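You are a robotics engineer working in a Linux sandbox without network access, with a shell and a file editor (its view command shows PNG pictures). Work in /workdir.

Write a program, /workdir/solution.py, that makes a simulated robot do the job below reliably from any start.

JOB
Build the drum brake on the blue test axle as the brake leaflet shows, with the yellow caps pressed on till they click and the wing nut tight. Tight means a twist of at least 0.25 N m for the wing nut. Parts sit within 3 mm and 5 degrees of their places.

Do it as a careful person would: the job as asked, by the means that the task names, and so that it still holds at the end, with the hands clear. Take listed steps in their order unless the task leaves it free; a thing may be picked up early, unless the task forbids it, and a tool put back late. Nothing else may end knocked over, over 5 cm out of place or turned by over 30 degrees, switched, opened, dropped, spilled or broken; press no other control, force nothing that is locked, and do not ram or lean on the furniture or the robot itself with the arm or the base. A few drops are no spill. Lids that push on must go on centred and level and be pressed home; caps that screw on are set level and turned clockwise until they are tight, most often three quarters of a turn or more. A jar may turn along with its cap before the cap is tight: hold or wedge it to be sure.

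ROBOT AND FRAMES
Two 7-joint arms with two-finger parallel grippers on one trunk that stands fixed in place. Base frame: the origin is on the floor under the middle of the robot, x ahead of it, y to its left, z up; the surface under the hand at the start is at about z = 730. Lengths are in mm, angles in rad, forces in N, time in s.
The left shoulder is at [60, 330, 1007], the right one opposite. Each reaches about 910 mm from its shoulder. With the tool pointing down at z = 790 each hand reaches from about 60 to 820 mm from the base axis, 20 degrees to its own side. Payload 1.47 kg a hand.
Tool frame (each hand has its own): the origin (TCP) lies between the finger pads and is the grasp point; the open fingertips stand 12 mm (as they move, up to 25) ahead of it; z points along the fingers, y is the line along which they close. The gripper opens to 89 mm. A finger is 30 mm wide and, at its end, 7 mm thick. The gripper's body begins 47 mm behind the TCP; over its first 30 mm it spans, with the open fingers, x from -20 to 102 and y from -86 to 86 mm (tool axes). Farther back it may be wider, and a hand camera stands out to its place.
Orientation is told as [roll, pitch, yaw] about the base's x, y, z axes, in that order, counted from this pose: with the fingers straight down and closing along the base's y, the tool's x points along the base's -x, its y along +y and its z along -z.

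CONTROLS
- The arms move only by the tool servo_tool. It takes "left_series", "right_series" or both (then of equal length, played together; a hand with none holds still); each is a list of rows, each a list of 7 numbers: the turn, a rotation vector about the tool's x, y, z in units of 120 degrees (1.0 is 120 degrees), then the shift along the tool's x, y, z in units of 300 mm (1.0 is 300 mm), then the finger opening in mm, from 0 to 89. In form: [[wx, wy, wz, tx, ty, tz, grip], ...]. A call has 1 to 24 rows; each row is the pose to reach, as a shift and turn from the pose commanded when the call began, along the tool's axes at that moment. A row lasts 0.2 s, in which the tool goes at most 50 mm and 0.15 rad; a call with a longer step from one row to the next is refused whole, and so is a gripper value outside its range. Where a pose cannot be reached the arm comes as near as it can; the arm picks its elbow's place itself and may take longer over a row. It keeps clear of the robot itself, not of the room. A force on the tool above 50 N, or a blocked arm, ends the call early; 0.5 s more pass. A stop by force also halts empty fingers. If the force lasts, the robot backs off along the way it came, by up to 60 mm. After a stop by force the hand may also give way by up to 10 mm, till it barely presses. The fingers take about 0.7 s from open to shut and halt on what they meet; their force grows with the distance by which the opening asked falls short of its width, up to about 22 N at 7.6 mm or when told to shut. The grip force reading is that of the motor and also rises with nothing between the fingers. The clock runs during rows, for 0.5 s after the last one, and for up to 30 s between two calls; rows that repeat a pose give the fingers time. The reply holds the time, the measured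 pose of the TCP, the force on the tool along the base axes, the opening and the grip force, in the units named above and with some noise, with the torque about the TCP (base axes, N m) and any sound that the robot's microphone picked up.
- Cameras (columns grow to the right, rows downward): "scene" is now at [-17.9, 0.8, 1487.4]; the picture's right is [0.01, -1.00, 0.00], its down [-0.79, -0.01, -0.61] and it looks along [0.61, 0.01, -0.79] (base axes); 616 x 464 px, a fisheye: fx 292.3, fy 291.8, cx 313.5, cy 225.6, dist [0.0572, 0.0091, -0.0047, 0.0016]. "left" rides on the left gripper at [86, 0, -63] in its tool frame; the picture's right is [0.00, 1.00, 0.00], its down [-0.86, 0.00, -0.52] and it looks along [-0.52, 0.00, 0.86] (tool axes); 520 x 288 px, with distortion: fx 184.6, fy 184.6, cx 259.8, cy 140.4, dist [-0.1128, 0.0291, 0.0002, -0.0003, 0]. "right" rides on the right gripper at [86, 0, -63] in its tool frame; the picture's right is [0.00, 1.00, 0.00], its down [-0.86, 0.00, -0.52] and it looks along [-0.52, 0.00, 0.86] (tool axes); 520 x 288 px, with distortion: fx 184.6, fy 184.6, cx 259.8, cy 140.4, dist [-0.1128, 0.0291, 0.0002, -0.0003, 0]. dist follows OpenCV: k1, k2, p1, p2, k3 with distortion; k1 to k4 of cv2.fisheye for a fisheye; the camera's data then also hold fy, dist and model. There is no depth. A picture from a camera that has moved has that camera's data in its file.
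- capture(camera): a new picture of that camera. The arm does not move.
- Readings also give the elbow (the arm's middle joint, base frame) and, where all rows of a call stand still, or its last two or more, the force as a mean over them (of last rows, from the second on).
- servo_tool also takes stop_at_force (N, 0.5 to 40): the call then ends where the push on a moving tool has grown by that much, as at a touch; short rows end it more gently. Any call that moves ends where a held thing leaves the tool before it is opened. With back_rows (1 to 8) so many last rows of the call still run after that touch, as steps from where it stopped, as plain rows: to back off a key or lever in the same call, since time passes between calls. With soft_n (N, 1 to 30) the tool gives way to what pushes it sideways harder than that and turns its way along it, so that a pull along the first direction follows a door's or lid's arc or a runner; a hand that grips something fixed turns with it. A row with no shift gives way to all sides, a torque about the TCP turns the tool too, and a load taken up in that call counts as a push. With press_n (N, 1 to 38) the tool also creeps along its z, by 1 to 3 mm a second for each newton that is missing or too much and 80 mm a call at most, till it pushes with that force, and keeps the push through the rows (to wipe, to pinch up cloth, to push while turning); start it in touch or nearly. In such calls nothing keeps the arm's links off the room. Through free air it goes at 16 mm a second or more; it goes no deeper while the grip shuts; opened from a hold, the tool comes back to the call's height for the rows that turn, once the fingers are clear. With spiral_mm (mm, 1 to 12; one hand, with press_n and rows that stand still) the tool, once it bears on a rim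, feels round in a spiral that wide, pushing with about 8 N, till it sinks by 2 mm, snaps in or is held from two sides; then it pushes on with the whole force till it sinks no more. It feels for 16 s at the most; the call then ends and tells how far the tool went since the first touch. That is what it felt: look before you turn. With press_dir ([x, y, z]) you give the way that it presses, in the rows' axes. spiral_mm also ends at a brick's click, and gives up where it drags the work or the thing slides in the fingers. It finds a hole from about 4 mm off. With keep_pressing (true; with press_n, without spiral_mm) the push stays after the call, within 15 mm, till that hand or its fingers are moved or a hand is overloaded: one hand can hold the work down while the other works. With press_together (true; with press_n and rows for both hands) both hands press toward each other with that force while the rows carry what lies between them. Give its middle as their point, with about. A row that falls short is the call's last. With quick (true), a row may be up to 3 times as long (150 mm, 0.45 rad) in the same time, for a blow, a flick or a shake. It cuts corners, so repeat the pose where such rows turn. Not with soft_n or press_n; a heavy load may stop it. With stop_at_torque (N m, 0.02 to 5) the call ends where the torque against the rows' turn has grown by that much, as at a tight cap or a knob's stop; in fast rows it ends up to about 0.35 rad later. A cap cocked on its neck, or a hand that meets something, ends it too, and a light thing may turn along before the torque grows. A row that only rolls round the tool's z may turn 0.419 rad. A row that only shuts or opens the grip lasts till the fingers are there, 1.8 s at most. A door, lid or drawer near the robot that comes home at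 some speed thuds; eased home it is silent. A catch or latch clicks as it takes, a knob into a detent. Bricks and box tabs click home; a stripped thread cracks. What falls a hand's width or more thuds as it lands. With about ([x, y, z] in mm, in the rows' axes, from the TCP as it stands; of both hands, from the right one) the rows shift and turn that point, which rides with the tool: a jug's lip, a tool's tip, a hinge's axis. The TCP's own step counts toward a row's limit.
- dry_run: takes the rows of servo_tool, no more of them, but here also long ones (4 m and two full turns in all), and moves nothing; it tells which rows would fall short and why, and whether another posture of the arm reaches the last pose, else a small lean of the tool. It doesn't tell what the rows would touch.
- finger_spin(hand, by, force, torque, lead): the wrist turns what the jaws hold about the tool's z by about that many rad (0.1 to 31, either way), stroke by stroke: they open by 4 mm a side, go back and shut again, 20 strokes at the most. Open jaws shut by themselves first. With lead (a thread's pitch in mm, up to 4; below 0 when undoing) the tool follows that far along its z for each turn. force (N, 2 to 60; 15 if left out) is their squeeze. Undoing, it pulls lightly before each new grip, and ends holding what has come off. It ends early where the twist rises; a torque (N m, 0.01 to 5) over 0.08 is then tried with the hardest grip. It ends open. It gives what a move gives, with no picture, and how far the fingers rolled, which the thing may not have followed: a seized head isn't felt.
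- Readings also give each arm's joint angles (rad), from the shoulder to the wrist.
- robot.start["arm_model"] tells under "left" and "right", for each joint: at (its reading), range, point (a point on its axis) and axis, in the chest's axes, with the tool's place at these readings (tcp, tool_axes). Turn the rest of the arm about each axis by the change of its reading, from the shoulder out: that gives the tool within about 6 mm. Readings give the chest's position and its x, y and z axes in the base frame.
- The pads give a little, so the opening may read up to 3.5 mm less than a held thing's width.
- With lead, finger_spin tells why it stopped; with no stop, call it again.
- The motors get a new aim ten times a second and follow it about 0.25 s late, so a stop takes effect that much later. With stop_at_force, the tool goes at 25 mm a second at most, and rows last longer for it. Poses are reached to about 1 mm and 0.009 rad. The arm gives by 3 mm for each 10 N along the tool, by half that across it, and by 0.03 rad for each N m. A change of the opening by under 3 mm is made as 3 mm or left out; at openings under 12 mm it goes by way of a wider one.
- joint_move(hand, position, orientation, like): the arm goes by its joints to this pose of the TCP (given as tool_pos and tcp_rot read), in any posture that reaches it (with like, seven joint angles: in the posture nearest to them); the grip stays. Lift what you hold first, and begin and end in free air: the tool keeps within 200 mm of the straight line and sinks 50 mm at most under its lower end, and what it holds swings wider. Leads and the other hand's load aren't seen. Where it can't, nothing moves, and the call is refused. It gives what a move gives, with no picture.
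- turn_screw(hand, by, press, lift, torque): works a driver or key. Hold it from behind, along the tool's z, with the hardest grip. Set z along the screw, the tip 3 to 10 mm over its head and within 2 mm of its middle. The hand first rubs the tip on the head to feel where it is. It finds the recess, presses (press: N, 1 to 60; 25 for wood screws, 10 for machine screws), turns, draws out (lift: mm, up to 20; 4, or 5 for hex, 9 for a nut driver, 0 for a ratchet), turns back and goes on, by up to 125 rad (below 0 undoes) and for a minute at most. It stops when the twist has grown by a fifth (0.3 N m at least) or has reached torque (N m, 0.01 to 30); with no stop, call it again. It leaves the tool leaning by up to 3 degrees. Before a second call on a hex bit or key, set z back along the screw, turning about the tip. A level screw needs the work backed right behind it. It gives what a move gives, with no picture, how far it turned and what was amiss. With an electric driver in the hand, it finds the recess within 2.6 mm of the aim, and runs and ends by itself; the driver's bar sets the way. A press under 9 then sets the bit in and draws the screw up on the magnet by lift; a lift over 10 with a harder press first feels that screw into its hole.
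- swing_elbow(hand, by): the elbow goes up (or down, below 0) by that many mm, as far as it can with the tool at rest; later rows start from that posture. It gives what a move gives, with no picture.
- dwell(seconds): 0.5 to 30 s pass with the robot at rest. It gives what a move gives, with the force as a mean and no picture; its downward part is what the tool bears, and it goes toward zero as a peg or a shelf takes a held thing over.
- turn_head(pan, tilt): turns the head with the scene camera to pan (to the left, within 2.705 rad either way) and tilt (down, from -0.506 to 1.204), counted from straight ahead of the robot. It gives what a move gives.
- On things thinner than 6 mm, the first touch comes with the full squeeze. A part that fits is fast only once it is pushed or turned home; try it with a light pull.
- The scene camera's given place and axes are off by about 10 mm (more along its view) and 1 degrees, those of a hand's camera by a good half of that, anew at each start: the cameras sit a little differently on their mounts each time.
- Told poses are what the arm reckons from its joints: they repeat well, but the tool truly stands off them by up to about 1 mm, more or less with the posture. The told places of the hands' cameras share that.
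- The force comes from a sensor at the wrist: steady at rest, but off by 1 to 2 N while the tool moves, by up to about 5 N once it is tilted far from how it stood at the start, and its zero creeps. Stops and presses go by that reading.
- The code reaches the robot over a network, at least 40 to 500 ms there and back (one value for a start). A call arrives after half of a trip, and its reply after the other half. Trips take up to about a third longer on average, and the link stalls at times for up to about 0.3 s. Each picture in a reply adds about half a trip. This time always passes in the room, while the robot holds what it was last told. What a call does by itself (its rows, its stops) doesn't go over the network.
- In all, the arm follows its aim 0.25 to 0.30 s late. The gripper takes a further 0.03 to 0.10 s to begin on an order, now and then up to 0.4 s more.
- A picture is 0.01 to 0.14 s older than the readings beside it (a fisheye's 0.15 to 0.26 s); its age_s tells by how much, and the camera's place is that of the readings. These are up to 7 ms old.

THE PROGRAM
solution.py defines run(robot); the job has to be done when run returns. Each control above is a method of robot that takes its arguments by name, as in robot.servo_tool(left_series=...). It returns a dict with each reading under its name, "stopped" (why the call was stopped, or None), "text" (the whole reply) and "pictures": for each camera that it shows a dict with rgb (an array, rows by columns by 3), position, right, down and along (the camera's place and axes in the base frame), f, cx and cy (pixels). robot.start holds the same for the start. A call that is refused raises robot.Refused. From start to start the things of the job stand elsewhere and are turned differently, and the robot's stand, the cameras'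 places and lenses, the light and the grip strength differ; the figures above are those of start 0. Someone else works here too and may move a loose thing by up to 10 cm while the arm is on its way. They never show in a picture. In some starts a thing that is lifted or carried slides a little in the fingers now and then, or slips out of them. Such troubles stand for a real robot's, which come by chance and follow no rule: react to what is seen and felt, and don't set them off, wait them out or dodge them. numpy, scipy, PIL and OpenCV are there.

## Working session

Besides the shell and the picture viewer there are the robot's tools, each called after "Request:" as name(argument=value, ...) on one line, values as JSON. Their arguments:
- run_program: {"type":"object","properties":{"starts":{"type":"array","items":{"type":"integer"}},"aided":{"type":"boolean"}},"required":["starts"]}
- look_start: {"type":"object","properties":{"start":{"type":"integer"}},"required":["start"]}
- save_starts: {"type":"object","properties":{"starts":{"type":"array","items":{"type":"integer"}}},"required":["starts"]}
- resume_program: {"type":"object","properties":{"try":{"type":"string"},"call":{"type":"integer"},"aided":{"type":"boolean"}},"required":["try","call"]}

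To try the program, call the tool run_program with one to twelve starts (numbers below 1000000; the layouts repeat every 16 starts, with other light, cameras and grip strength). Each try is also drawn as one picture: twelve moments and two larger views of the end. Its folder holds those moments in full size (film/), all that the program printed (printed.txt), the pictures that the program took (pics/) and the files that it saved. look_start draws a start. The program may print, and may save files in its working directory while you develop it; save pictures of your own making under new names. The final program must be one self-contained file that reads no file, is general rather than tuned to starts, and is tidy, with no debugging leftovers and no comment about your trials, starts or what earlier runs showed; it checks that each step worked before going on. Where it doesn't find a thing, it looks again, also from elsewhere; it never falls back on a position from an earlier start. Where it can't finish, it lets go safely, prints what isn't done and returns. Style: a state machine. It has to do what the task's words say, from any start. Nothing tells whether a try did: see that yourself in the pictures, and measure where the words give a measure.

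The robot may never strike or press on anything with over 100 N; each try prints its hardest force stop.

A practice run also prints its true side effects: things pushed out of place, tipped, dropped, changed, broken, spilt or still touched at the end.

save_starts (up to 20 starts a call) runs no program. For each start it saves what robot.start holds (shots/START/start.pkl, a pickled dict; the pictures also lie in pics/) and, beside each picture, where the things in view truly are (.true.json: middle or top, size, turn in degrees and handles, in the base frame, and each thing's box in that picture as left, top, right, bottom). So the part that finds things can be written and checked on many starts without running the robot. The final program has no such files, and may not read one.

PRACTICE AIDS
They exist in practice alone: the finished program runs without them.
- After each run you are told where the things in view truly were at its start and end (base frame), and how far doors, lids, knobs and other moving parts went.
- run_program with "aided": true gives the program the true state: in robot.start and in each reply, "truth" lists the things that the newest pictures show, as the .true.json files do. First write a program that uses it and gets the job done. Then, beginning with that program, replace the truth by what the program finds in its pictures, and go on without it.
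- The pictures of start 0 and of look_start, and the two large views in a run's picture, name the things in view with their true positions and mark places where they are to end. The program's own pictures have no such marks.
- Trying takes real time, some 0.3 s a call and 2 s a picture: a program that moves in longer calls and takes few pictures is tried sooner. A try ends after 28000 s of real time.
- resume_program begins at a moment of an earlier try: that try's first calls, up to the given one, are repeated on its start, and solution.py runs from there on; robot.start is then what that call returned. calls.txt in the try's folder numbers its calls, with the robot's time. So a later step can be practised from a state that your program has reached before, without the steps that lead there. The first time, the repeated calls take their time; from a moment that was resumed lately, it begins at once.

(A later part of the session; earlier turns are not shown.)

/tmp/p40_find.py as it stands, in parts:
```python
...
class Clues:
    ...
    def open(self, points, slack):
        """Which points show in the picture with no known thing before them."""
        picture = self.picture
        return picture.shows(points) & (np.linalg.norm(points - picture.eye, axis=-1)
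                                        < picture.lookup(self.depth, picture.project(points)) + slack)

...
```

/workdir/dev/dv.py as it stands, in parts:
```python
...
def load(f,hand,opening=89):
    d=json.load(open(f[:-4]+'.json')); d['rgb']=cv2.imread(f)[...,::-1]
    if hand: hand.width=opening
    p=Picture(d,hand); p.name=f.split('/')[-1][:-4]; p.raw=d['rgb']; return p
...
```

View /workdir/dev/inner.png

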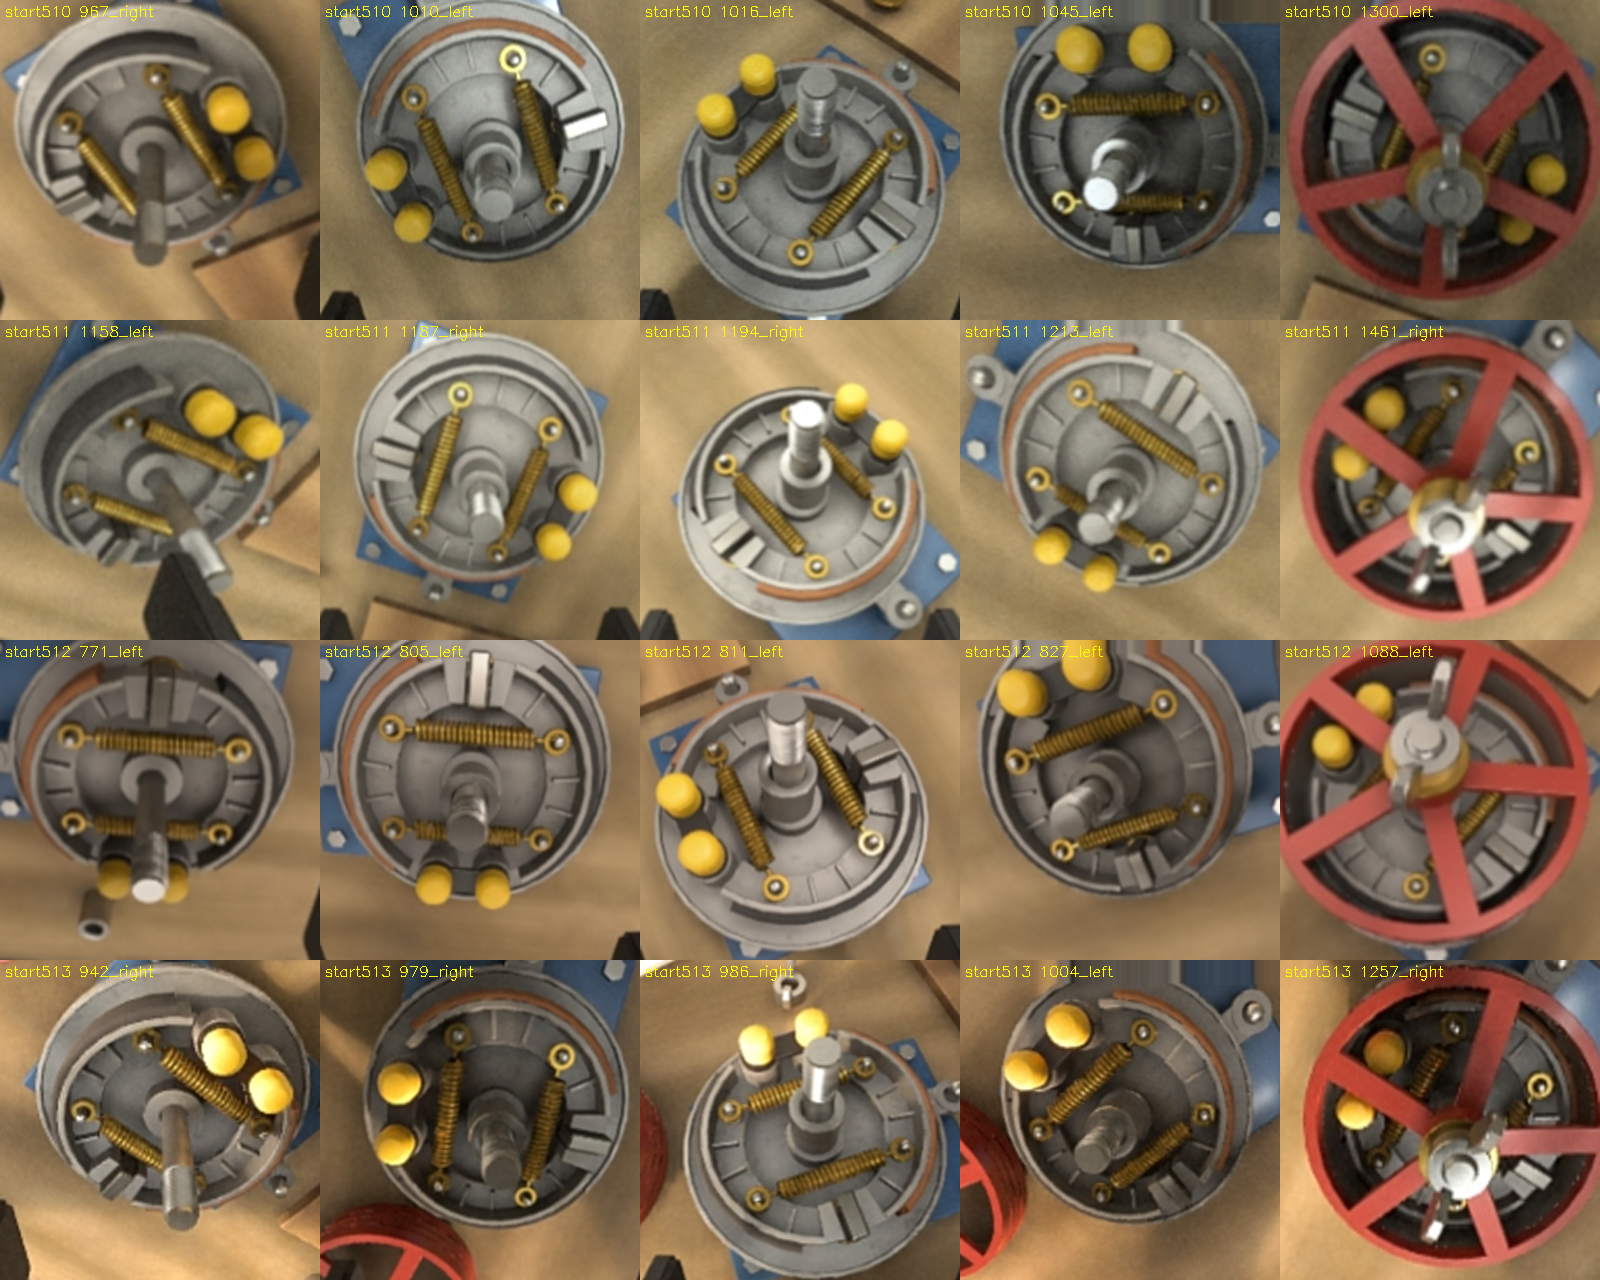

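Request:
run_program(starts=[514,515,516,517,518])

```text
start 514: the program ran to its end; ended at 1593 s after 1124 calls; force stops 0; side effects: none; picture: runs/051_start514/film.png
truly, at the start (base frame, mm): backing plate middle [279.0, 188.0, 749.0], turned 80.0 degrees; brake cam middle [192.0, -69.0, 752.0], turned -92.0 degrees; leading shoe middle [271.0, -321.0, 741.0], turned 145.0 degrees; trailing shoe middle [266.0, 9.0, 741.0], turned -169.0 degrees; return spring middle [260.0, -167.0, 735.0], turned 159.0 degrees; return spring middle [274.0, -89.0, 735.0], turned -156.0 degrees; link plate middle [478.0, -214.0, 749.0], turned -88.0 degrees; axle sleeve middle [406.0, -234.0, 754.0], turned 132.0 degrees; brake drum middle [495.0, 194.0, 756.0], turned -23.0 degrees; axle washer middle [476.0, -151.0, 749.0], turned -88.0 degrees; pin cap middle [416.0, -380.0, 736.0], turned -132.0 degrees; pin cap middle [434.0, -29.0, 744.0], turned -93.0 degrees; wing nut middle [360.0, -320.0, 742.0], turned -123.0 degrees; brake parts board middle [478.0, -239.0, 747.0], turned -88.0 degrees; brake leaflet middle [719.0, -73.0, 863.0], turned -87.0 degrees
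truly, at the end (base frame, mm): backing plate middle [409.0, -11.0, 779.0], turned -90.0 degrees; brake cam middle [367.0, 0.0, 767.0], turned -88.0 degrees; leading shoe middle [410.0, -29.0, 776.0], turned -90.0 degrees; trailing shoe middle [409.0, 30.0, 776.0], turned -90.0 degrees; return spring middle [432.0, 0.0, 780.0], turned 90.0 degrees; return spring middle [386.0, 1.0, 780.0], turned -89.0 degrees; link plate middle [451.0, 1.0, 788.0], turned -90.0 degrees; brake drum middle [410.0, 0.0, 796.0], turned -18.0 degrees; axle washer middle [410.0, 0.0, 823.0], turned -72.0 degrees; pin cap middle [451.0, 13.0, 796.0], turned -99.0 degrees; pin cap middle [451.0, -13.0, 796.0], turned -65.0 degrees; wing nut middle [410.0, 0.0, 837.0], turned 112.0 degrees; red tape gun middle [393.0, 442.0, 759.0], turned 5.0 degrees; brown carton back bottom flap middle [281.0, 670.0, 741.0], turned to 0.0 degrees (shut 90.0, open 0.0); brown carton back wall middle [370.0, 670.0, 741.0], turned to 178.0 degrees (shut 90.0, open 0.0); brake parts board middle [478.0, -239.0, 747.0], turned -88.0 degrees
truly, parts that move: brown carton right bottom flap turns from 90 (shut) to 0 (open) degrees: -0 at the start, -0 to -0 on the way, -0 at the end; brown carton right wall turns from 90 (shut) to 0 (open) degrees: 2 at the start, 2 to 2 on the way, 2 at the end; brown carton back bottom flap turns from 90 (shut) to 0 (open) degrees: 0 at the start, 0 to 0 on the way, 0 at the end; brown carton right top flap turns from 90 (shut) to 0 (open) degrees: -0 at the start, -0 to -0 on the way, -0 at the end; brown carton back wall turns from 90 (shut) to 0 (open) degrees: 178 at the start, 178 to 178 on the way, 178 at the end; brown carton back top flap turns from 90 (shut) to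 0 (open) degrees: 0 at the start, 0 to 0 on the way, 0 at the end
pick: the fingers stopped at 0.0 mm
plate fitted
cam fitted
leading shoe fitted
trailing shoe fitted
spring fitted
spring fitted
link fitted
cap fitted
cap fitted
sleeve fitted
drum fitted
washer fitted
wing nut tightened to 0.50 N m
nut fitted

start 515: the program ran to its end; ended at 2039 s after 1192 calls; force stops 0; side effects: none; picture: runs/051_start515/film.png
truly, at the start (base frame, mm): backing plate middle [273.0, 309.0, 749.0], turned -47.0 degrees; brake cam middle [243.0, -181.0, 752.0], turned -53.0 degrees; leading shoe middle [262.0, -251.0, 741.0], turned 80.0 degrees; trailing shoe middle [235.0, 97.0, 741.0], turned 3.0 degrees; return spring middle [558.0, 120.0, 735.0], turned -89.0 degrees; return spring middle [466.0, 87.0, 743.0], turned 155.0 degrees; link plate middle [445.0, -110.0, 749.0], turned -88.0 degrees; axle sleeve middle [527.0, 267.0, 744.0], turned 130.0 degrees; brake drum middle [473.0, 375.0, 756.0], turned -101.0 degrees; axle washer middle [443.0, -47.0, 749.0], turned -88.0 degrees; pin cap middle [528.0, 79.0, 736.0], turned 89.0 degrees; pin cap middle [388.0, 56.0, 744.0], turned 17.0 degrees; wing nut middle [614.0, -141.0, 742.0], turned 127.0 degrees; brake leaflet middle [721.0, 153.0, 863.0], turned -95.0 degrees; brake parts board middle [446.0, -135.0, 747.0], turned -88.0 degrees
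truly, at the end (base frame, mm): backing plate middle [410.0, 89.0, 779.0], turned -89.0 degrees; brake cam middle [367.0, 99.0, 767.0], turned -89.0 degrees; leading shoe middle [411.0, 72.0, 776.0], turned -90.0 degrees; trailing shoe middle [410.0, 129.0, 776.0], turned -88.0 degrees; return spring middle [432.0, 101.0, 780.0], turned -89.0 degrees; return spring middle [388.0, 100.0, 780.0], turned 90.0 degrees; link plate middle [451.0, 101.0, 788.0], turned -89.0 degrees; axle sleeve middle [410.0, 100.0, 790.0], turned 101.0 degrees; brake drum middle [410.0, 100.0, 796.0], turned -162.0 degrees; axle washer middle [410.0, 100.0, 823.0], turned -75.0 degrees; pin cap middle [451.0, 114.0, 796.0], turned 91.0 degrees; pin cap middle [452.0, 88.0, 796.0], turned 34.0 degrees; wing nut middle [410.0, 100.0, 837.0], turned -59.0 degrees; red tape gun middle [394.0, 542.0, 759.0], turned 5.0 degrees; brake parts board middle [446.0, -135.0, 747.0], turned -88.0 degrees; brown carton back bottom flap middle [281.0, 770.0, 741.0], turned to 0.0 degrees (shut 90.0, open 0.0)
truly, parts that move: brown carton right bottom flap turns from 90 (shut) to 0 (open) degrees: -0 at the start, -0 to -0 on the way, -0 at the end; brown carton right wall turns from 90 (shut) to 0 (open) degrees: 2 at the start, 2 to 2 on the way, 2 at the end; brown carton back bottom flap turns from 90 (shut) to 0 (open) degrees: 0 at the start, 0 to 0 on the way, 0 at the end; brown carton back wall turns from 90 (shut) to 0 (open) degrees: 178 at the start, 178 to 178 on the way, 178 at the end; brown carton right top flap turns from 90 (shut) to 0 (open) degrees: -0 at the start, -0 to -0 on the way, -0 at the end; brown carton back top flap turns from 90 (shut) to 0 (open) degrees: 0 at the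 start, 0 to 0 on the way, 0 at the end
plate fitted
cam fitted
leading shoe fitted
trailing shoe fitted
spring fitted
spring fitted
link fitted
cap fitted
cap fitted
sleeve fitted
drum fitted
washer fitted
wing nut tightened to 0.75 N m
nut fitted

start 516: the program ran to its end; ended at 1853 s after 1294 calls; force stops 0; side effects: none; picture: runs/051_start516/film.png
truly, at the start (base frame, mm): backing plate middle [447.0, 206.0, 749.0], turned 129.0 degrees; brake cam middle [725.0, -264.0, 762.0], turned 96.0 degrees; leading shoe middle [440.0, -258.0, 741.0], turned 1.0 degrees; trailing shoe middle [475.0, -110.0, 741.0], turned -117.0 degrees; return spring middle [732.0, 74.0, 735.0], turned -2.0 degrees; return spring middle [641.0, -286.0, 745.0], turned -26.0 degrees; link plate middle [660.0, -210.0, 749.0], turned -90.0 degrees; axle sleeve middle [780.0, -295.0, 744.0], turned 173.0 degrees; brake drum middle [682.0, 245.0, 756.0], turned -118.0 degrees; axle washer middle [660.0, -147.0, 749.0], turned -90.0 degrees; pin cap middle [535.0, -370.0, 736.0], turned -33.0 degrees; pin cap middle [519.0, -250.0, 736.0], turned 124.0 degrees; wing nut middle [866.0, -242.0, 742.0], turned -71.0 degrees
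truly, at the end (base frame, mm): backing plate middle [609.0, -11.0, 779.0], turned -90.0 degrees; brake cam middle [568.0, 0.0, 767.0], turned 90.0 degrees; leading shoe middle [611.0, -29.0, 776.0], turned -90.0 degrees; trailing shoe middle [611.0, 29.0, 776.0], turned -90.0 degrees; return spring middle [588.0, 0.0, 780.0], turned -90.0 degrees; return spring middle [632.0, 0.0, 780.0], turned -90.0 degrees; link plate middle [652.0, 0.0, 788.0], turned -90.0 degrees; axle sleeve middle [610.0, 0.0, 790.0], turned -157.0 degrees; brake drum middle [610.0, 0.0, 796.0], turned -162.0 degrees; axle washer middle [610.0, 0.0, 823.0], turned -75.0 degrees; pin cap middle [651.0, 13.0, 796.0], turned 0.0 degrees; pin cap middle [651.0, -13.0, 796.0], turned -57.0 degrees; wing nut middle [610.0, 0.0, 837.0], turned 96.0 degrees; brown carton back bottom flap middle [481.0, 670.0, 741.0], turned to 0.0 degrees (shut 90.0, open 0.0); red tape gun middle [593.0, 442.0, 759.0], turned 5.0 degrees
truly, parts that move: brown carton right bottom flap turns from 90 (shut) to 0 (open) degrees: -0 at the start, -0 to -0 on the way, -0 at the end; brown carton back bottom flap turns from 90 (shut) to 0 (open) degrees: 0 at the start, 0 to 0 on the way, 0 at the end; brown carton back wall turns from 90 (shut) to 0 (open) degrees: 178 at the start, 178 to 178 on the way, 178 at the end; brown carton right wall turns from 90 (shut) to 0 (open) degrees: 2 at the start, 2 to 2 on the way, 2 at the end; brown carton right top flap turns from 90 (shut) to 0 (open) degrees: -0 at the start, -0 to -0 on the way, -0 at the end; light switch rocker turns from -7 (shut) to 7 (open) degrees: 7 at the start, 7 to 7 on the way, 7 at the end; brown carton back top flap turns from 90 (shut) to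 0 (open) degrees: 0 at the start, 0 to 0 on the way, 0 at the end
plate fitted
cam fitted
leading shoe fitted
trailing shoe fitted
spring fitted
spring fitted
link fitted
the cap slipped out
cap fitted
cap fitted
sleeve fitted
drum fitted
washer fitted
the nut slipped out
wing nut tightened to 0.58 N m
nut fitted

start 517: the program ran to its end; ended at 1628 s after 1104 calls; force stops 0; side effects: none; picture: runs/051_start517/film.png
truly, at the start (base frame, mm): backing plate middle [370.0, 152.0, 749.0], turned 10.0 degrees; brake cam middle [689.0, -394.0, 752.0], turned 136.0 degrees; leading shoe middle [337.0, -366.0, 741.0], turned 99.0 degrees; trailing shoe middle [373.0, -113.0, 741.0], turned 156.0 degrees; return spring middle [301.0, -175.0, 735.0], turned -87.0 degrees; return spring middle [478.0, -79.0, 743.0], turned 9.0 degrees; link plate middle [513.0, -275.0, 749.0], turned -92.0 degrees; axle sleeve middle [497.0, 27.0, 744.0], turned 101.0 degrees; brake drum middle [541.0, 123.0, 756.0], turned -91.0 degrees; axle washer middle [515.0, -212.0, 749.0], turned -92.0 degrees; pin cap middle [613.0, -55.0, 736.0], turned 118.0 degrees; pin cap middle [310.0, -269.0, 736.0], turned -162.0 degrees; wing nut middle [621.0, -130.0, 742.0], turned 70.0 degrees; red tape gun middle [493.0, 392.0, 759.0], turned 5.0 degrees; brake parts board middle [512.0, -300.0, 747.0], turned -92.0 degrees; brake leaflet middle [827.0, 7.0, 863.0], turned -87.0 degrees
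truly, at the end (base frame, mm): backing plate middle [509.0, -61.0, 779.0], turned -90.0 degrees; leading shoe middle [510.0, -78.0, 776.0], turned -91.0 degrees; trailing shoe middle [511.0, -21.0, 776.0], turned -90.0 degrees; return spring middle [488.0, -49.0, 780.0], turned -91.0 degrees; return spring middle [531.0, -49.0, 780.0], turned 90.0 degrees; link plate middle [551.0, -50.0, 788.0], turned -90.0 degrees; axle sleeve middle [510.0, -50.0, 790.0], turned 86.0 degrees; brake drum middle [510.0, -50.0, 796.0], turned -90.0 degrees; axle washer middle [510.0, -50.0, 823.0], turned -77.0 degrees; pin cap middle [551.0, -63.0, 796.0], turned 116.0 degrees; wing nut middle [510.0, -50.0, 837.0], turned 99.0 degrees; brown carton right bottom flap middle [385.0, 585.0, 734.0], turned to -0.0 degrees (shut 90.0, open 0.0); red tape gun middle [493.0, 392.0, 759.0], turned 5.0 degrees; brown carton back bottom flap middle [381.0, 620.0, 741.0], turned to 0.0 degrees (shut 90.0, open 0.0); brown carton right wall middle [470.0, 585.0, 734.0], turned to 2.0 degrees (shut 90.0, open 0.0); brown carton back wall middle [470.0, 620.0, 741.0], turned to 178.0 degrees (shut 90.0, open 0.0)
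truly, parts that move: brown carton right bottom flap turns from 90 (shut) to 0 (open) degrees: -0 at the start, -0 to -0 on the way, -0 at the end; brown carton back bottom flap turns from 90 (shut) to 0 (open) degrees: 0 at the start, 0 to 0 on the way, 0 at the end; brown carton right wall turns from 90 (shut) to 0 (open) degrees: 2 at the start, 2 to 2 on the way, 2 at the end; brown carton right top flap turns from 90 (shut) to 0 (open) degrees: -0 at the start, -0 to -0 on the way, -0 at the end; brown carton back wall turns from 90 (shut) to 0 (open) degrees: 178 at the start, 178 to 178 on the way, 178 at the end
plate fitted
cam fitted
leading shoe fitted
trailing shoe fitted
spring fitted
spring fitted
link fitted
cap fitted
cap fitted
sleeve fitted
drum fitted
washer fitted
wing nut tightened to 0.49 N m
nut fitted

start 518: the program ran to its end; ended at 2389 s after 1374 calls; force stops 0; side effects: none; picture: runs/051_start518/film.png
truly, at the start (base frame, mm): backing plate middle [324.0, 310.0, 749.0], turned 101.0 degrees; brake cam middle [487.0, 168.0, 760.0], turned 99.0 degrees; leading shoe middle [332.0, -161.0, 741.0], turned 82.0 degrees; trailing shoe middle [326.0, -63.0, 741.0], turned 60.0 degrees; return spring middle [391.0, 107.0, 740.0], turned 174.0 degrees; return spring middle [315.0, 58.0, 735.0], turned -107.0 degrees; link plate middle [522.0, -51.0, 749.0], turned -91.0 degrees; axle sleeve middle [505.0, 266.0, 744.0], turned 35.0 degrees; brake drum middle [524.0, 368.0, 756.0], turned -179.0 degrees; axle washer middle [524.0, 12.0, 749.0], turned -91.0 degrees; pin cap middle [578.0, -95.0, 746.0], turned -82.0 degrees; pin cap middle [455.0, -214.0, 736.0], turned 4.0 degrees; wing nut middle [473.0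, 103.0, 750.0], turned -99.0 degrees; brake parts board middle [522.0, -76.0, 747.0], turned -91.0 degrees
truly, at the end (base frame, mm): backing plate middle [460.0, 139.0, 779.0], turned -89.0 degrees; brake cam middle [418.0, 149.0, 767.0], turned 91.0 degrees; leading shoe middle [460.0, 121.0, 776.0], turned -89.0 degrees; trailing shoe middle [460.0, 179.0, 776.0], turned -89.0 degrees; return spring middle [437.0, 150.0, 780.0], turned 90.0 degrees; return spring middle [482.0, 150.0, 780.0], turned -90.0 degrees; link plate middle [501.0, 151.0, 788.0], turned -89.0 degrees; brake drum middle [460.0, 150.0, 796.0], turned 124.0 degrees; axle washer middle [460.0, 150.0, 823.0], turned -79.0 degrees; pin cap middle [502.0, 138.0, 796.0], turned -65.0 degrees; pin cap middle [501.0, 164.0, 796.0], turned 35.0 degrees; wing nut middle [460.0, 150.0, 837.0], turned -39.0 degrees; red tape gun middle [444.0, 592.0, 759.0], turned 5.0 degrees
truly, parts that move: brown carton back bottom flap turns from 90 (shut) to 0 (open) degrees: 0 at the start, 0 to 0 on the way, 0 at the end; brown carton back wall turns from 90 (shut) to 0 (open) degrees: 178 at the start, 178 to 178 on the way, 178 at the end; brown carton right bottom flap turns from 90 (shut) to 0 (open) degrees: -0 at the start, -0 to -0 on the way, -0 at the end; brown carton right wall turns from 90 (shut) to 0 (open) degrees: 2 at the start, 2 to 2 on the way, 2 at the end; brown carton right top flap turns from 90 (shut) to 0 (open) degrees: -0 at the start, -0 to -0 on the way, -0 at the end; light switch rocker turns from -7 (shut) to 7 (open) degrees: 7 at the start, 7 to 7 on the way, 7 at the end; brown carton back top flap turns from 90 (shut) to 0 (open) degrees: 0 at the start, 0 to 0 on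 the way, 0 at the end
plate fitted
cam fitted
leading shoe fitted
trailing shoe fitted
drop_on: the spring has shifted in the fingers
drop_on: the spring has shifted in the fingers
spring fitted
spring fitted
link fitted
cap fitted
cap fitted
sleeve fitted
drum fitted
washer fitted
pick: the fingers met something
wing nut tightened to 0.48 N m
nut fitted
```

```bash
cd /workdir; python3 dev/inner.py 051_start514,410,0 051_start517,510,-50 051_start518,460,150
```

```text
(no output)
```

View /workdir/dev/inner.png

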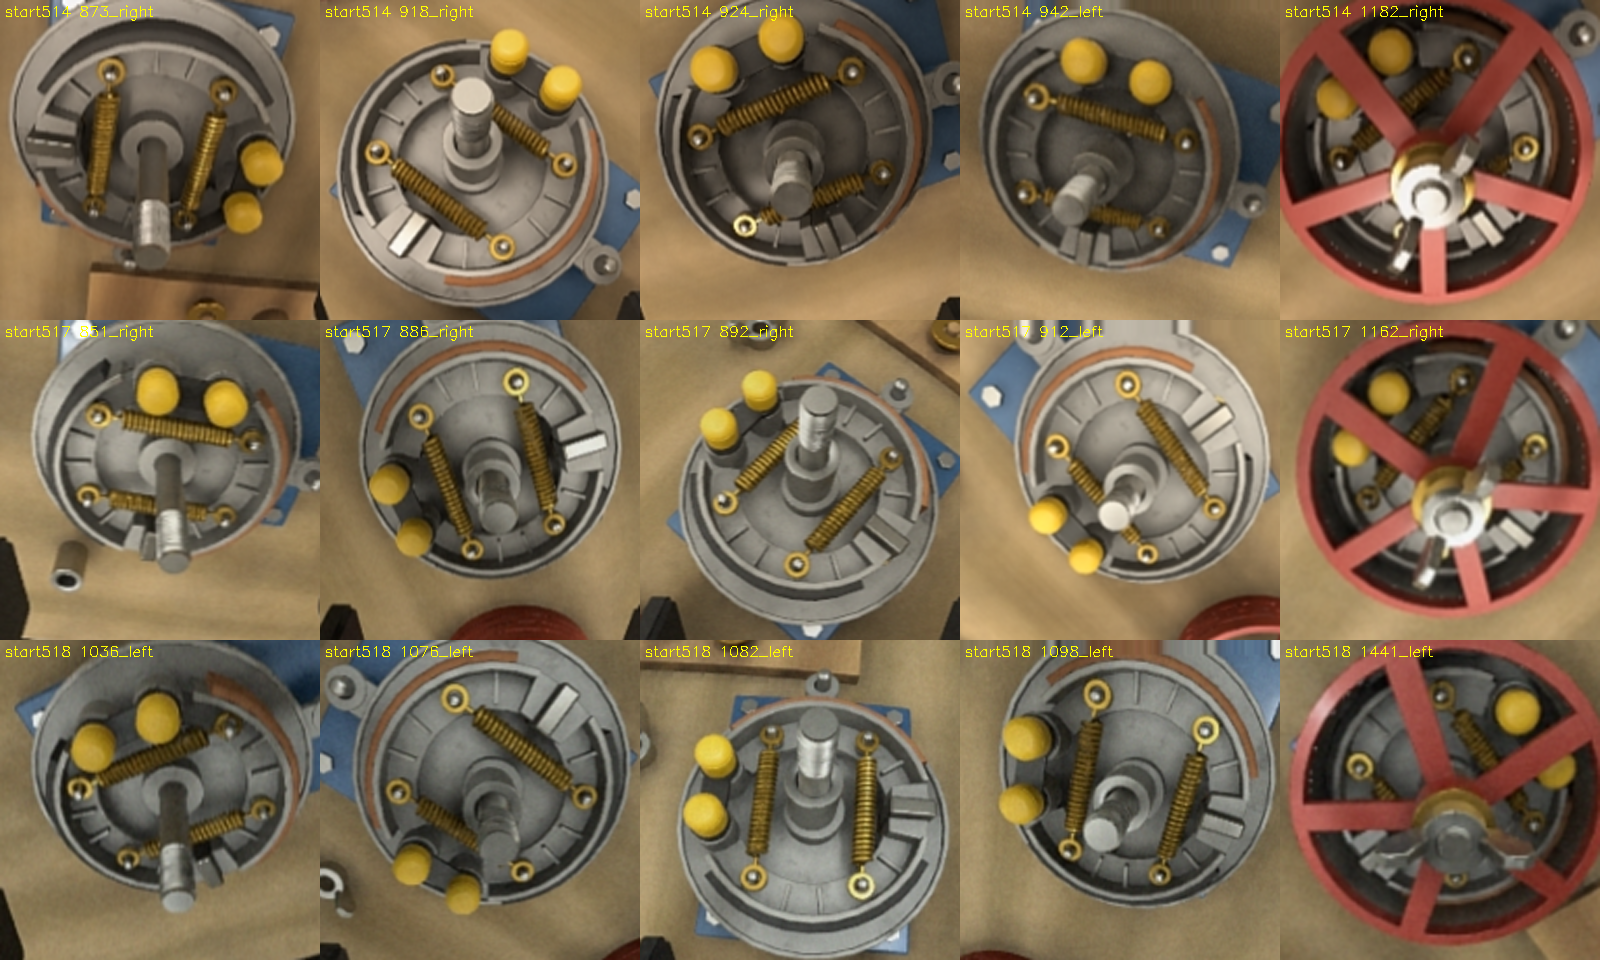

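Request:
run_program(starts=[519,520,521,522,523])

```text
start 519: the program ran to its end; ended at 2174 s after 1323 calls; force stops 0; side effects: none; picture: runs/052_start519/film.png
truly, at the start (base frame, mm): backing plate middle [393.0, 234.0, 749.0], turned 82.0 degrees; brake cam middle [595.0, -6.0, 752.0], turned 117.0 degrees; leading shoe middle [365.0, -276.0, 741.0], turned -12.0 degrees; trailing shoe middle [372.0, 8.0, 741.0], turned -165.0 degrees; return spring middle [467.0, -24.0, 743.0], turned 169.0 degrees; return spring middle [451.0, -116.0, 735.0], turned 177.0 degrees; link plate middle [560.0, -210.0, 749.0], turned -90.0 degrees; axle sleeve middle [390.0, -362.0, 744.0], turned -117.0 degrees; brake drum middle [603.0, 227.0, 756.0], turned 64.0 degrees; axle washer middle [560.0, -147.0, 749.0], turned -90.0 degrees; pin cap middle [596.0, -236.0, 746.0], turned 11.0 degrees; wing nut middle [811.0, -285.0, 742.0], turned -150.0 degrees; brake parts board middle [560.0, -235.0, 747.0], turned -90.0 degrees
truly, at the end (base frame, mm): backing plate middle [510.0, -11.0, 779.0], turned -90.0 degrees; brake cam middle [469.0, 0.0, 767.0], turned 89.0 degrees; leading shoe middle [511.0, -29.0, 776.0], turned -90.0 degrees; trailing shoe middle [436.0, 9.0, 754.0], turned -21.0 degrees; return spring middle [500.0, 141.0, 735.0], turned 169.0 degrees; return spring middle [451.0, -114.0, 735.0], turned 175.0 degrees; link plate middle [560.0, -210.0, 749.0], turned -90.0 degrees; axle sleeve middle [390.0, -362.0, 744.0], turned -117.0 degrees; brake drum middle [603.0, 227.0, 756.0], turned 64.0 degrees; pin cap middle [596.0, -236.0, 746.0], turned 11.0 degrees; pin cap middle [740.0, -251.0, 736.0], turned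 116.0 degrees; wing nut middle [811.0, -285.0, 742.0], turned -150.0 degrees; red tape gun middle [493.0, 442.0, 759.0], turned 5.0 degrees; brown carton back bottom flap middle [381.0, 670.0, 741.0], turned to 0.0 degrees (shut 90.0, open 0.0); brown carton back wall middle [470.0, 670.0, 741.0], turned to 178.0 degrees (shut 90.0, open 0.0); brake parts board middle [560.0, -235.0, 747.0], turned -90.0 degrees
truly, parts that move: brown carton right bottom flap turns from 90 (shut) to 0 (open) degrees: -0 at the start, -0 to -0 on the way, -0 at the end; brown carton back bottom flap turns from 90 (shut) to 0 (open) degrees: 0 at the start, 0 to 0 on the way, 0 at the end; brown carton right wall turns from 90 (shut) to 0 (open) degrees: 2 at the start, 2 to 2 on the way, 2 at the end; brown carton back wall turns from 90 (shut) to 0 (open) degrees: 178 at the start, 178 to 178 on the way, 178 at the end; brown carton back top flap turns from 90 (shut) to 0 (open) degrees: 0 at the start, 0 to 0 on the way, 0 at the end; brown carton right top flap turns from 90 (shut) to 0 (open) degrees: -0 at the start, -0 to -0 on the way, -0 at the end
plate fitted
cam fitted
the leading shoe slipped out
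the leading shoe slipped out
pick: the fingers met something
leading shoe fitted
the trailing shoe slipped out
pick: the fingers met something
pick: the fingers met something
pick: the fingers met something
pick: the fingers met something
pick: the fingers met something
pick: the fingers met something
pick: the fingers met something
pick: the fingers met something
pick: the fingers stopped at 0.0 mm
pick: the fingers met something
pick: the fingers stopped at 0.0 mm
pick: the fingers stopped at 0.0 mm
pick: the fingers met something
not done: trailing shoe, spring, spring, link, cap, cap, sleeve, drum, washer, nut

start 520: the program ran to its end; ended at 2269 s after 1490 calls; force stops 0; side effects: none; picture: runs/052_start520/film.png
truly, at the start (base frame, mm): backing plate middle [460.0, 139.0, 749.0], turned -145.0 degrees; brake cam middle [549.0, -266.0, 750.0], turned -7.0 degrees; leading shoe middle [440.0, -378.0, 741.0], turned 142.0 degrees; trailing shoe middle [441.0, -197.0, 741.0], turned 135.0 degrees; return spring middle [670.0, -57.0, 735.0], turned -90.0 degrees; return spring middle [682.0, -273.0, 745.0], turned -139.0 degrees; link plate middle [624.0, -266.0, 749.0], turned -87.0 degrees; axle sleeve middle [690.0, -373.0, 754.0], turned 76.0 degrees; brake drum middle [647.0, 145.0, 756.0], turned 97.0 degrees; axle washer middle [620.0, -203.0, 749.0], turned -87.0 degrees; pin cap middle [447.0, -103.0, 736.0], turned 45.0 degrees; pin cap middle [537.0, -69.0, 744.0], turned 114.0 degrees; wing nut middle [446.0, -42.0, 742.0], turned 7.0 degrees; red tape gun middle [543.0, 392.0, 759.0], turned 5.0 degrees; brake parts board middle [625.0, -291.0, 747.0], turned -87.0 degrees
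truly, at the end (base frame, mm): backing plate middle [559.0, -61.0, 779.0], turned -90.0 degrees; brake cam middle [518.0, -50.0, 767.0], turned -90.0 degrees; leading shoe middle [561.0, -79.0, 776.0], turned -90.0 degrees; trailing shoe middle [561.0, -20.0, 776.0], turned -90.0 degrees; return spring middle [538.0, -50.0, 780.0], turned -90.0 degrees; return spring middle [581.0, -50.0, 780.0], turned 90.0 degrees; link plate middle [601.0, -50.0, 788.0], turned -90.0 degrees; axle sleeve middle [560.0, -50.0, 790.0], turned 106.0 degrees; brake drum middle [560.0, -50.0, 796.0], turned 53.0 degrees; axle washer middle [560.0, -49.0, 823.0], turned -64.0 degrees; pin cap middle [601.0, -37.0, 796.0], turned 97.0 degrees; pin cap middle [601.0, -63.0, 796.0], turned 104.0 degrees; wing nut middle [560.0, -50.0, 837.0], turned 24.0 degrees; brown carton back bottom flap middle [431.0, 620.0, 741.0], turned to 0.0 degrees (shut 90.0, open 0.0); red tape gun middle [543.0, 392.0, 759.0], turned 5.0 degrees; brown carton back wall middle [520.0, 620.0, 741.0], turned to 178.0 degrees (shut 90.0, open 0.0)
truly, parts that move: brown carton right bottom flap turns from 90 (shut) to 0 (open) degrees: -0 at the start, -0 to -0 on the way, -0 at the end; brown carton back bottom flap turns from 90 (shut) to 0 (open) degrees: 0 at the start, 0 to 0 on the way, 0 at the end; brown carton right wall turns from 90 (shut) to 0 (open) degrees: 2 at the start, 2 to 2 on the way, 2 at the end; brown carton right top flap turns from 90 (shut) to 0 (open) degrees: -0 at the start, -0 to -0 on the way, -0 at the end; brown carton back wall turns from 90 (shut) to 0 (open) degrees: 178 at the start, 178 to 178 on the way, 178 at the end; brown carton back top flap turns from 90 (shut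) to 0 (open) degrees: 0 at the start, 0 to 0 on the way, 0 at the end
plate fitted
cam fitted
leading shoe fitted
the trailing shoe slipped out
trailing shoe fitted
spring fitted
drop_on: the spring has shifted in the fingers
drop_on: the spring has shifted in the fingers
spring fitted
link fitted
cap fitted
cap fitted
sleeve fitted
drum fitted
washer fitted
the nut slipped out
wing nut tightened to 0.74 N m
nut fitted

start 521: the program ran to its end; ended at 1527 s after 1119 calls; force stops 0; side effects: none; picture: runs/052_start521/film.png
truly, at the start (base frame, mm): backing plate middle [517.0, 316.0, 749.0], turned -93.0 degrees; brake cam middle [770.0, -172.0, 752.0], turned -143.0 degrees; leading shoe middle [481.0, -109.0, 741.0], turned 69.0 degrees; trailing shoe middle [484.0, 192.0, 741.0], turned -94.0 degrees; return spring middle [588.0, -168.0, 745.0], turned -101.0 degrees; return spring middle [579.0, 82.0, 743.0], turned -97.0 degrees; link plate middle [648.0, -97.0, 749.0], turned -89.0 degrees; axle sleeve middle [716.0, 113.0, 744.0], turned -23.0 degrees; brake drum middle [697.0, 369.0, 756.0], turned -97.0 degrees; axle washer middle [646.0, -34.0, 749.0], turned -89.0 degrees; wing nut middle [465.0, -20.0, 742.0], turned 47.0 degrees; brake parts board middle [648.0, -122.0, 747.0], turned -89.0 degrees
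truly, at the end (base frame, mm): backing plate middle [610.0, 89.0, 779.0], turned -90.0 degrees; brake cam middle [568.0, 100.0, 767.0], turned -91.0 degrees; leading shoe middle [610.0, 71.0, 776.0], turned -91.0 degrees; trailing shoe middle [611.0, 130.0, 776.0], turned -91.0 degrees; return spring middle [632.0, 100.0, 780.0], turned -91.0 degrees; return spring middle [588.0, 101.0, 780.0], turned -91.0 degrees; link plate middle [651.0, 100.0, 788.0], turned -90.0 degrees; axle sleeve middle [610.0, 100.0, 790.0], turned -21.0 degrees; brake drum middle [610.0, 101.0, 796.0], turned -90.0 degrees; axle washer middle [610.0, 101.0, 823.0], turned -75.0 degrees; pin cap middle [652.0, 113.0, 796.0], turned 64.0 degrees; pin cap middle [652.0, 87.0, 796.0], turned -117.0 degrees; wing nut middle [610.0, 100.0, 837.0], turned 50.0 degrees; red tape gun middle [594.0, 542.0, 759.0], turned 5.0 degrees
truly, parts that move: brown carton right bottom flap turns from 90 (shut) to 0 (open) degrees: -0 at the start, -0 to -0 on the way, -0 at the end; brown carton back bottom flap turns from 90 (shut) to 0 (open) degrees: 0 at the start, 0 to 0 on the way, 0 at the end; brown carton right wall turns from 90 (shut) to 0 (open) degrees: 2 at the start, 2 to 2 on the way, 2 at the end; brown carton back wall turns from 90 (shut) to 0 (open) degrees: 178 at the start, 178 to 178 on the way, 178 at the end; brown carton right top flap turns from 90 (shut) to 0 (open) degrees: -0 at the start, -0 to -0 on the way, -0 at the end; brown carton back top flap turns from 90 (shut) to 0 (open) degrees: 0 at the start, 0 to 0 on the way, 0 at the end
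plate fitted
cam fitted
leading shoe fitted
trailing shoe fitted
spring fitted
spring fitted
link fitted
cap fitted
cap fitted
sleeve fitted
drum fitted
washer fitted
wing nut tightened to 0.53 N m
nut fitted

start 522: the program ran to its end; ended at 1861 s after 1322 calls; force stops 0; side effects: none; picture: runs/052_start522/film.png
truly, at the start (base frame, mm): backing plate middle [465.0, 197.0, 749.0], turned 82.0 degrees; brake cam middle [586.0, 98.0, 740.0], turned -38.0 degrees; leading shoe middle [404.0, 27.0, 741.0], turned -30.0 degrees; trailing shoe middle [407.0, -252.0, 741.0], turned 178.0 degrees; return spring middle [409.0, -123.0, 735.0], turned 142.0 degrees; return spring middle [491.0, -110.0, 735.0], turned 122.0 degrees; link plate middle [610.0, -210.0, 749.0], turned -90.0 degrees; axle sleeve middle [670.0, -95.0, 741.0], turned 1.0 degrees; brake drum middle [641.0, 158.0, 756.0], turned -178.0 degrees; axle washer middle [610.0, -147.0, 749.0], turned -90.0 degrees; pin cap middle [637.0, -72.0, 736.0], turned -153.0 degrees; pin cap middle [708.0, 68.0, 736.0], turned -101.0 degrees; wing nut middle [482.0, -334.0, 742.0], turned 170.0 degrees; brake parts board middle [610.0, -235.0, 747.0], turned -90.0 degrees
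truly, at the end (base frame, mm): backing plate middle [560.0, -10.0, 779.0], turned -90.0 degrees; brake cam middle [518.0, 0.0, 767.0], turned -90.0 degrees; leading shoe middle [560.0, -29.0, 776.0], turned -90.0 degrees; trailing shoe middle [560.0, 29.0, 776.0], turned -90.0 degrees; return spring middle [581.0, 0.0, 780.0], turned 90.0 degrees; return spring middle [537.0, 0.0, 780.0], turned 90.0 degrees; link plate middle [601.0, 0.0, 788.0], turned -90.0 degrees; axle sleeve middle [560.0, 0.0, 790.0], turned 66.0 degrees; brake drum middle [560.0, 0.0, 796.0], turned -162.0 degrees; axle washer middle [561.0, 0.0, 823.0], turned -76.0 degrees; pin cap middle [602.0, -13.0, 796.0], turned -155.0 degrees; pin cap middle [602.0, 13.0, 796.0], turned -115.0 degrees; wing nut middle [560.0, 0.0, 837.0], turned -79.0 degrees; red tape gun middle [543.0, 442.0, 759.0], turned 5.0 degrees; brown carton back bottom flap middle [431.0, 670.0, 741.0], turned to 0.0 degrees (shut 90.0, open 0.0); brown carton back wall middle [520.0, 670.0, 741.0], turned to 178.0 degrees (shut 90.0, open 0.0)
truly, parts that move: brown carton right bottom flap turns from 90 (shut) to 0 (open) degrees: -0 at the start, -0 to -0 on the way, -0 at the end; brown carton back bottom flap turns from 90 (shut) to 0 (open) degrees: 0 at the start, 0 to 0 on the way, 0 at the end; brown carton right wall turns from 90 (shut) to 0 (open) degrees: 2 at the start, 2 to 2 on the way, 2 at the end; brown carton back wall turns from 90 (shut) to 0 (open) degrees: 178 at the start, 178 to 178 on the way, 178 at the end; brown carton right top flap turns from 90 (shut) to 0 (open) degrees: -0 at the start, -0 to -0 on the way, -0 at the end
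plate fitted
cam fitted
leading shoe fitted
the trailing shoe slipped out
pick: the fingers stopped at 0.0 mm
trailing shoe fitted
spring fitted
spring fitted
link fitted
cap fitted
cap fitted
sleeve fitted
drum fitted
washer fitted
wing nut tightened to 0.49 N m
nut fitted

start 523: the program ran to its end; ended at 2156 s after 1261 calls; force stops 0; side effects: none; picture: runs/052_start523/film.png
truly, at the start (base frame, mm): backing plate middle [407.0, 333.0, 749.0], turned -111.0 degrees; brake cam middle [650.0, 175.0, 752.0], turned -176.0 degrees; leading shoe middle [318.0, -231.0, 741.0], turned 170.0 degrees; trailing shoe middle [397.0, 149.0, 741.0], turned -30.0 degrees; return spring middle [557.0, 108.0, 743.0], turned -141.0 degrees; return spring middle [374.0, 27.0, 735.0], turned 44.0 degrees; link plate middle [516.0, -128.0, 749.0], turned -94.0 degrees; axle sleeve middle [441.0, -8.0, 744.0], turned 94.0 degrees; brake drum middle [620.0, 281.0, 756.0], turned 3.0 degrees; axle washer middle [521.0, -65.0, 749.0], turned -94.0 degrees; pin cap middle [590.0, -241.0, 746.0], turned -157.0 degrees; pin cap middle [383.0, -255.0, 736.0], turned 142.0 degrees; wing nut middle [343.0, -109.0, 742.0], turned 157.0 degrees; brake parts board middle [514.0, -153.0, 747.0], turned -94.0 degrees
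truly, at the end (base frame, mm): backing plate middle [510.0, 89.0, 779.0], turned -89.0 degrees; brake cam middle [467.0, 100.0, 767.0], turned 92.0 degrees; leading shoe middle [511.0, 71.0, 776.0], turned -89.0 degrees; trailing shoe middle [510.0, 130.0, 776.0], turned -89.0 degrees; return spring middle [488.0, 100.0, 780.0], turned -89.0 degrees; return spring middle [532.0, 100.0, 780.0], turned 92.0 degrees; link plate middle [551.0, 101.0, 788.0], turned -89.0 degrees; brake drum middle [510.0, 100.0, 796.0], turned -18.0 degrees; axle washer middle [510.0, 100.0, 823.0], turned -80.0 degrees; pin cap middle [552.0, 88.0, 796.0], turned -127.0 degrees; pin cap middle [551.0, 114.0, 796.0], turned 173.0 degrees; wing nut middle [510.0, 100.0, 837.0], turned 112.0 degrees; red tape gun middle [493.0, 542.0, 759.0], turned 5.0 degrees; brown carton back bottom flap middle [381.0, 770.0, 741.0], turned to 0.0 degrees (shut 90.0, open 0.0)
truly, parts that move: brown carton right bottom flap turns from 90 (shut) to 0 (open) degrees: -0 at the start, -0 to -0 on the way, -0 at the end; brown carton back bottom flap turns from 90 (shut) to 0 (open) degrees: 0 at the start, 0 to 0 on the way, 0 at the end; brown carton back wall turns from 90 (shut) to 0 (open) degrees: 178 at the start, 178 to 178 on the way, 178 at the end; brown carton right wall turns from 90 (shut) to 0 (open) degrees: 2 at the start, 2 to 2 on the way, 2 at the end; brown carton right top flap turns from 90 (shut) to 0 (open) degrees: -0 at the start, -0 to -0 on the way, -0 at the end; light switch rocker turns from -7 (shut) to 7 (open) degrees: 7 at the start, 7 to 7 on the way, 7 at the end
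plate fitted
cam fitted
the leading shoe slipped out
leading shoe fitted
trailing shoe fitted
spring fitted
spring fitted
link fitted
cap fitted
cap fitted
sleeve fitted
drum fitted
washer fitted
the nut slipped out
wing nut tightened to 0.50 N m
nut fitted
```

```bash
cd /workdir; md5sum solution.py dev/final_2/solution.py; python3 dev/inner.py 052_start523,510,100; python3 - <<'EOF'
import cv2, numpy as np, glob, os, json
fs=sorted([f for f in glob.glob('runs/052_start519/pics/*.png') if 'scene' not in f],key=lambda f:int(os.path.basename(f).split('_')[0]))
sel=fs[len(fs)//2::max(1,len(fs)//16)][:7]+fs[-1:]
ims=[]
for f in sel:
    c=json.load(open(f[:-4]+'.json')); p=np.array([445,5,754.])-c['position']; z=p@c['along']
    px,py=c['cx']+c['f']*(p@c['right'])/z,c['cy']+c['f']*(p@c['down'])/z
    im=cv2.resize(cv2.getRectSubPix(cv2.imread(f),(200,160),(float(np.clip(px,100,420)),float(np.clip(py,80,208)))),(400,320),interpolation=cv2.INTER_CUBIC)
    cv2.putText(im,'519 '+os.path.basename(f)[:-4],(4,16),0,0.5,(0,255,255),1); ims.append(im)
while len(ims)<8: ims.append(ims[-1]*0)
cv2.imwrite('dev/d519.png',np.vstack([np.hstack(ims[:4]),np.hstack(ims[4:8]),cv2.imread('dev/inner.png')]))
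EOF
```

```text
74b65e594b354e417afa3c9c56a87dac  solution.py
74b65e594b354e417afa3c9c56a87dac  dev/final_2/solution.py
```

View /workdir/dev/d519.png

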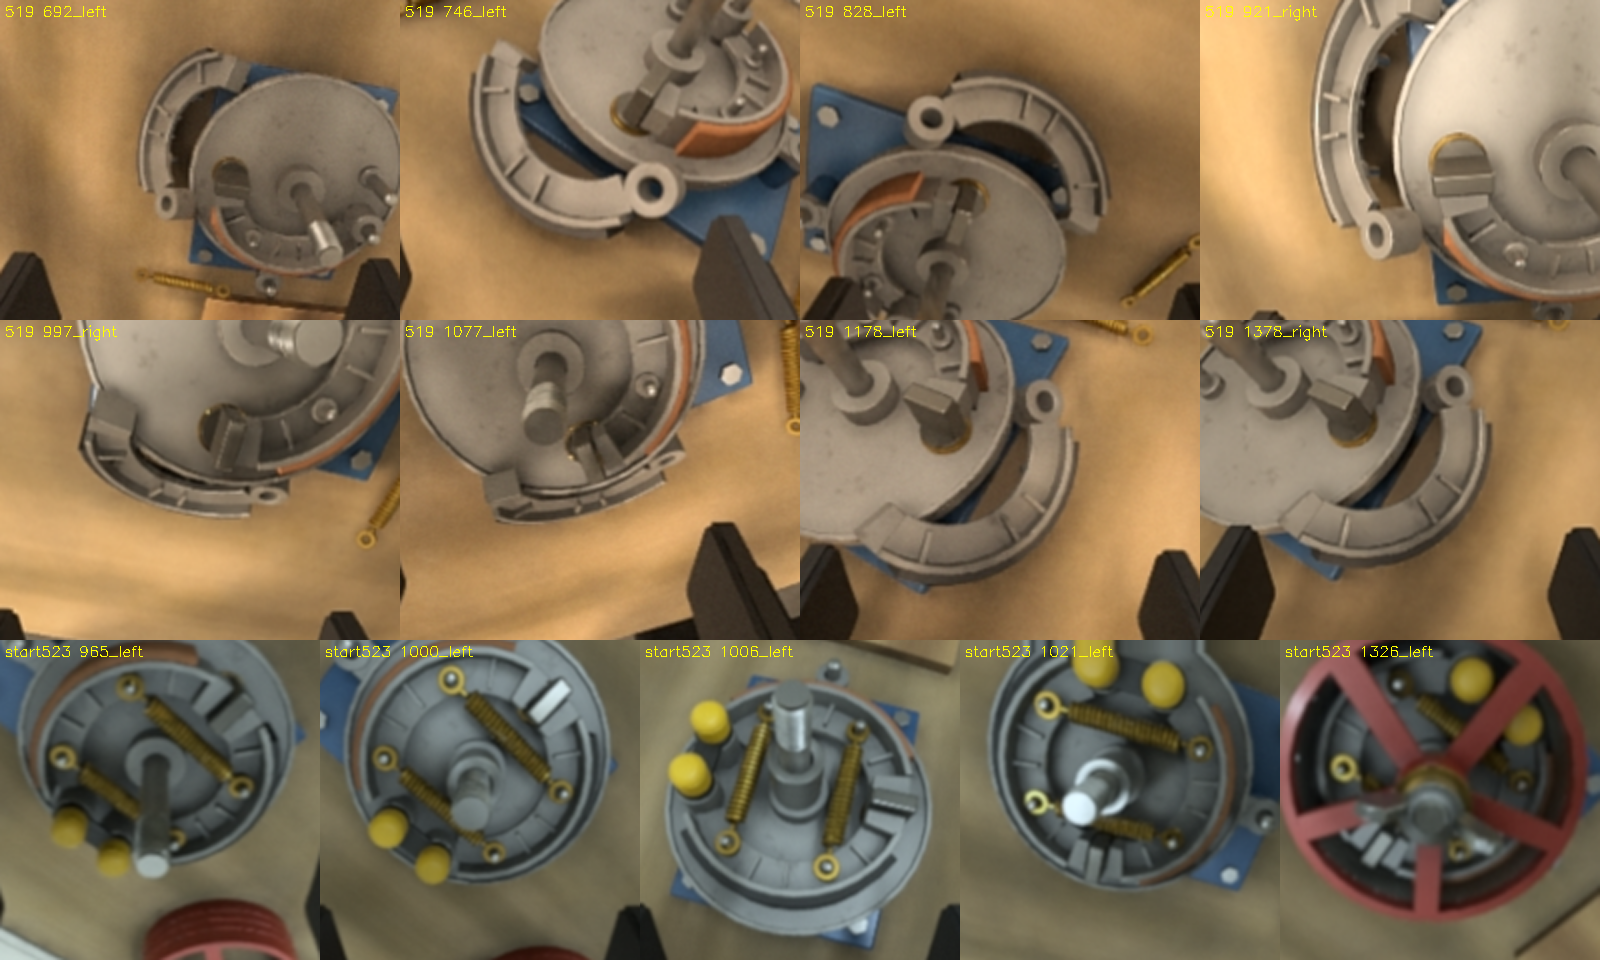

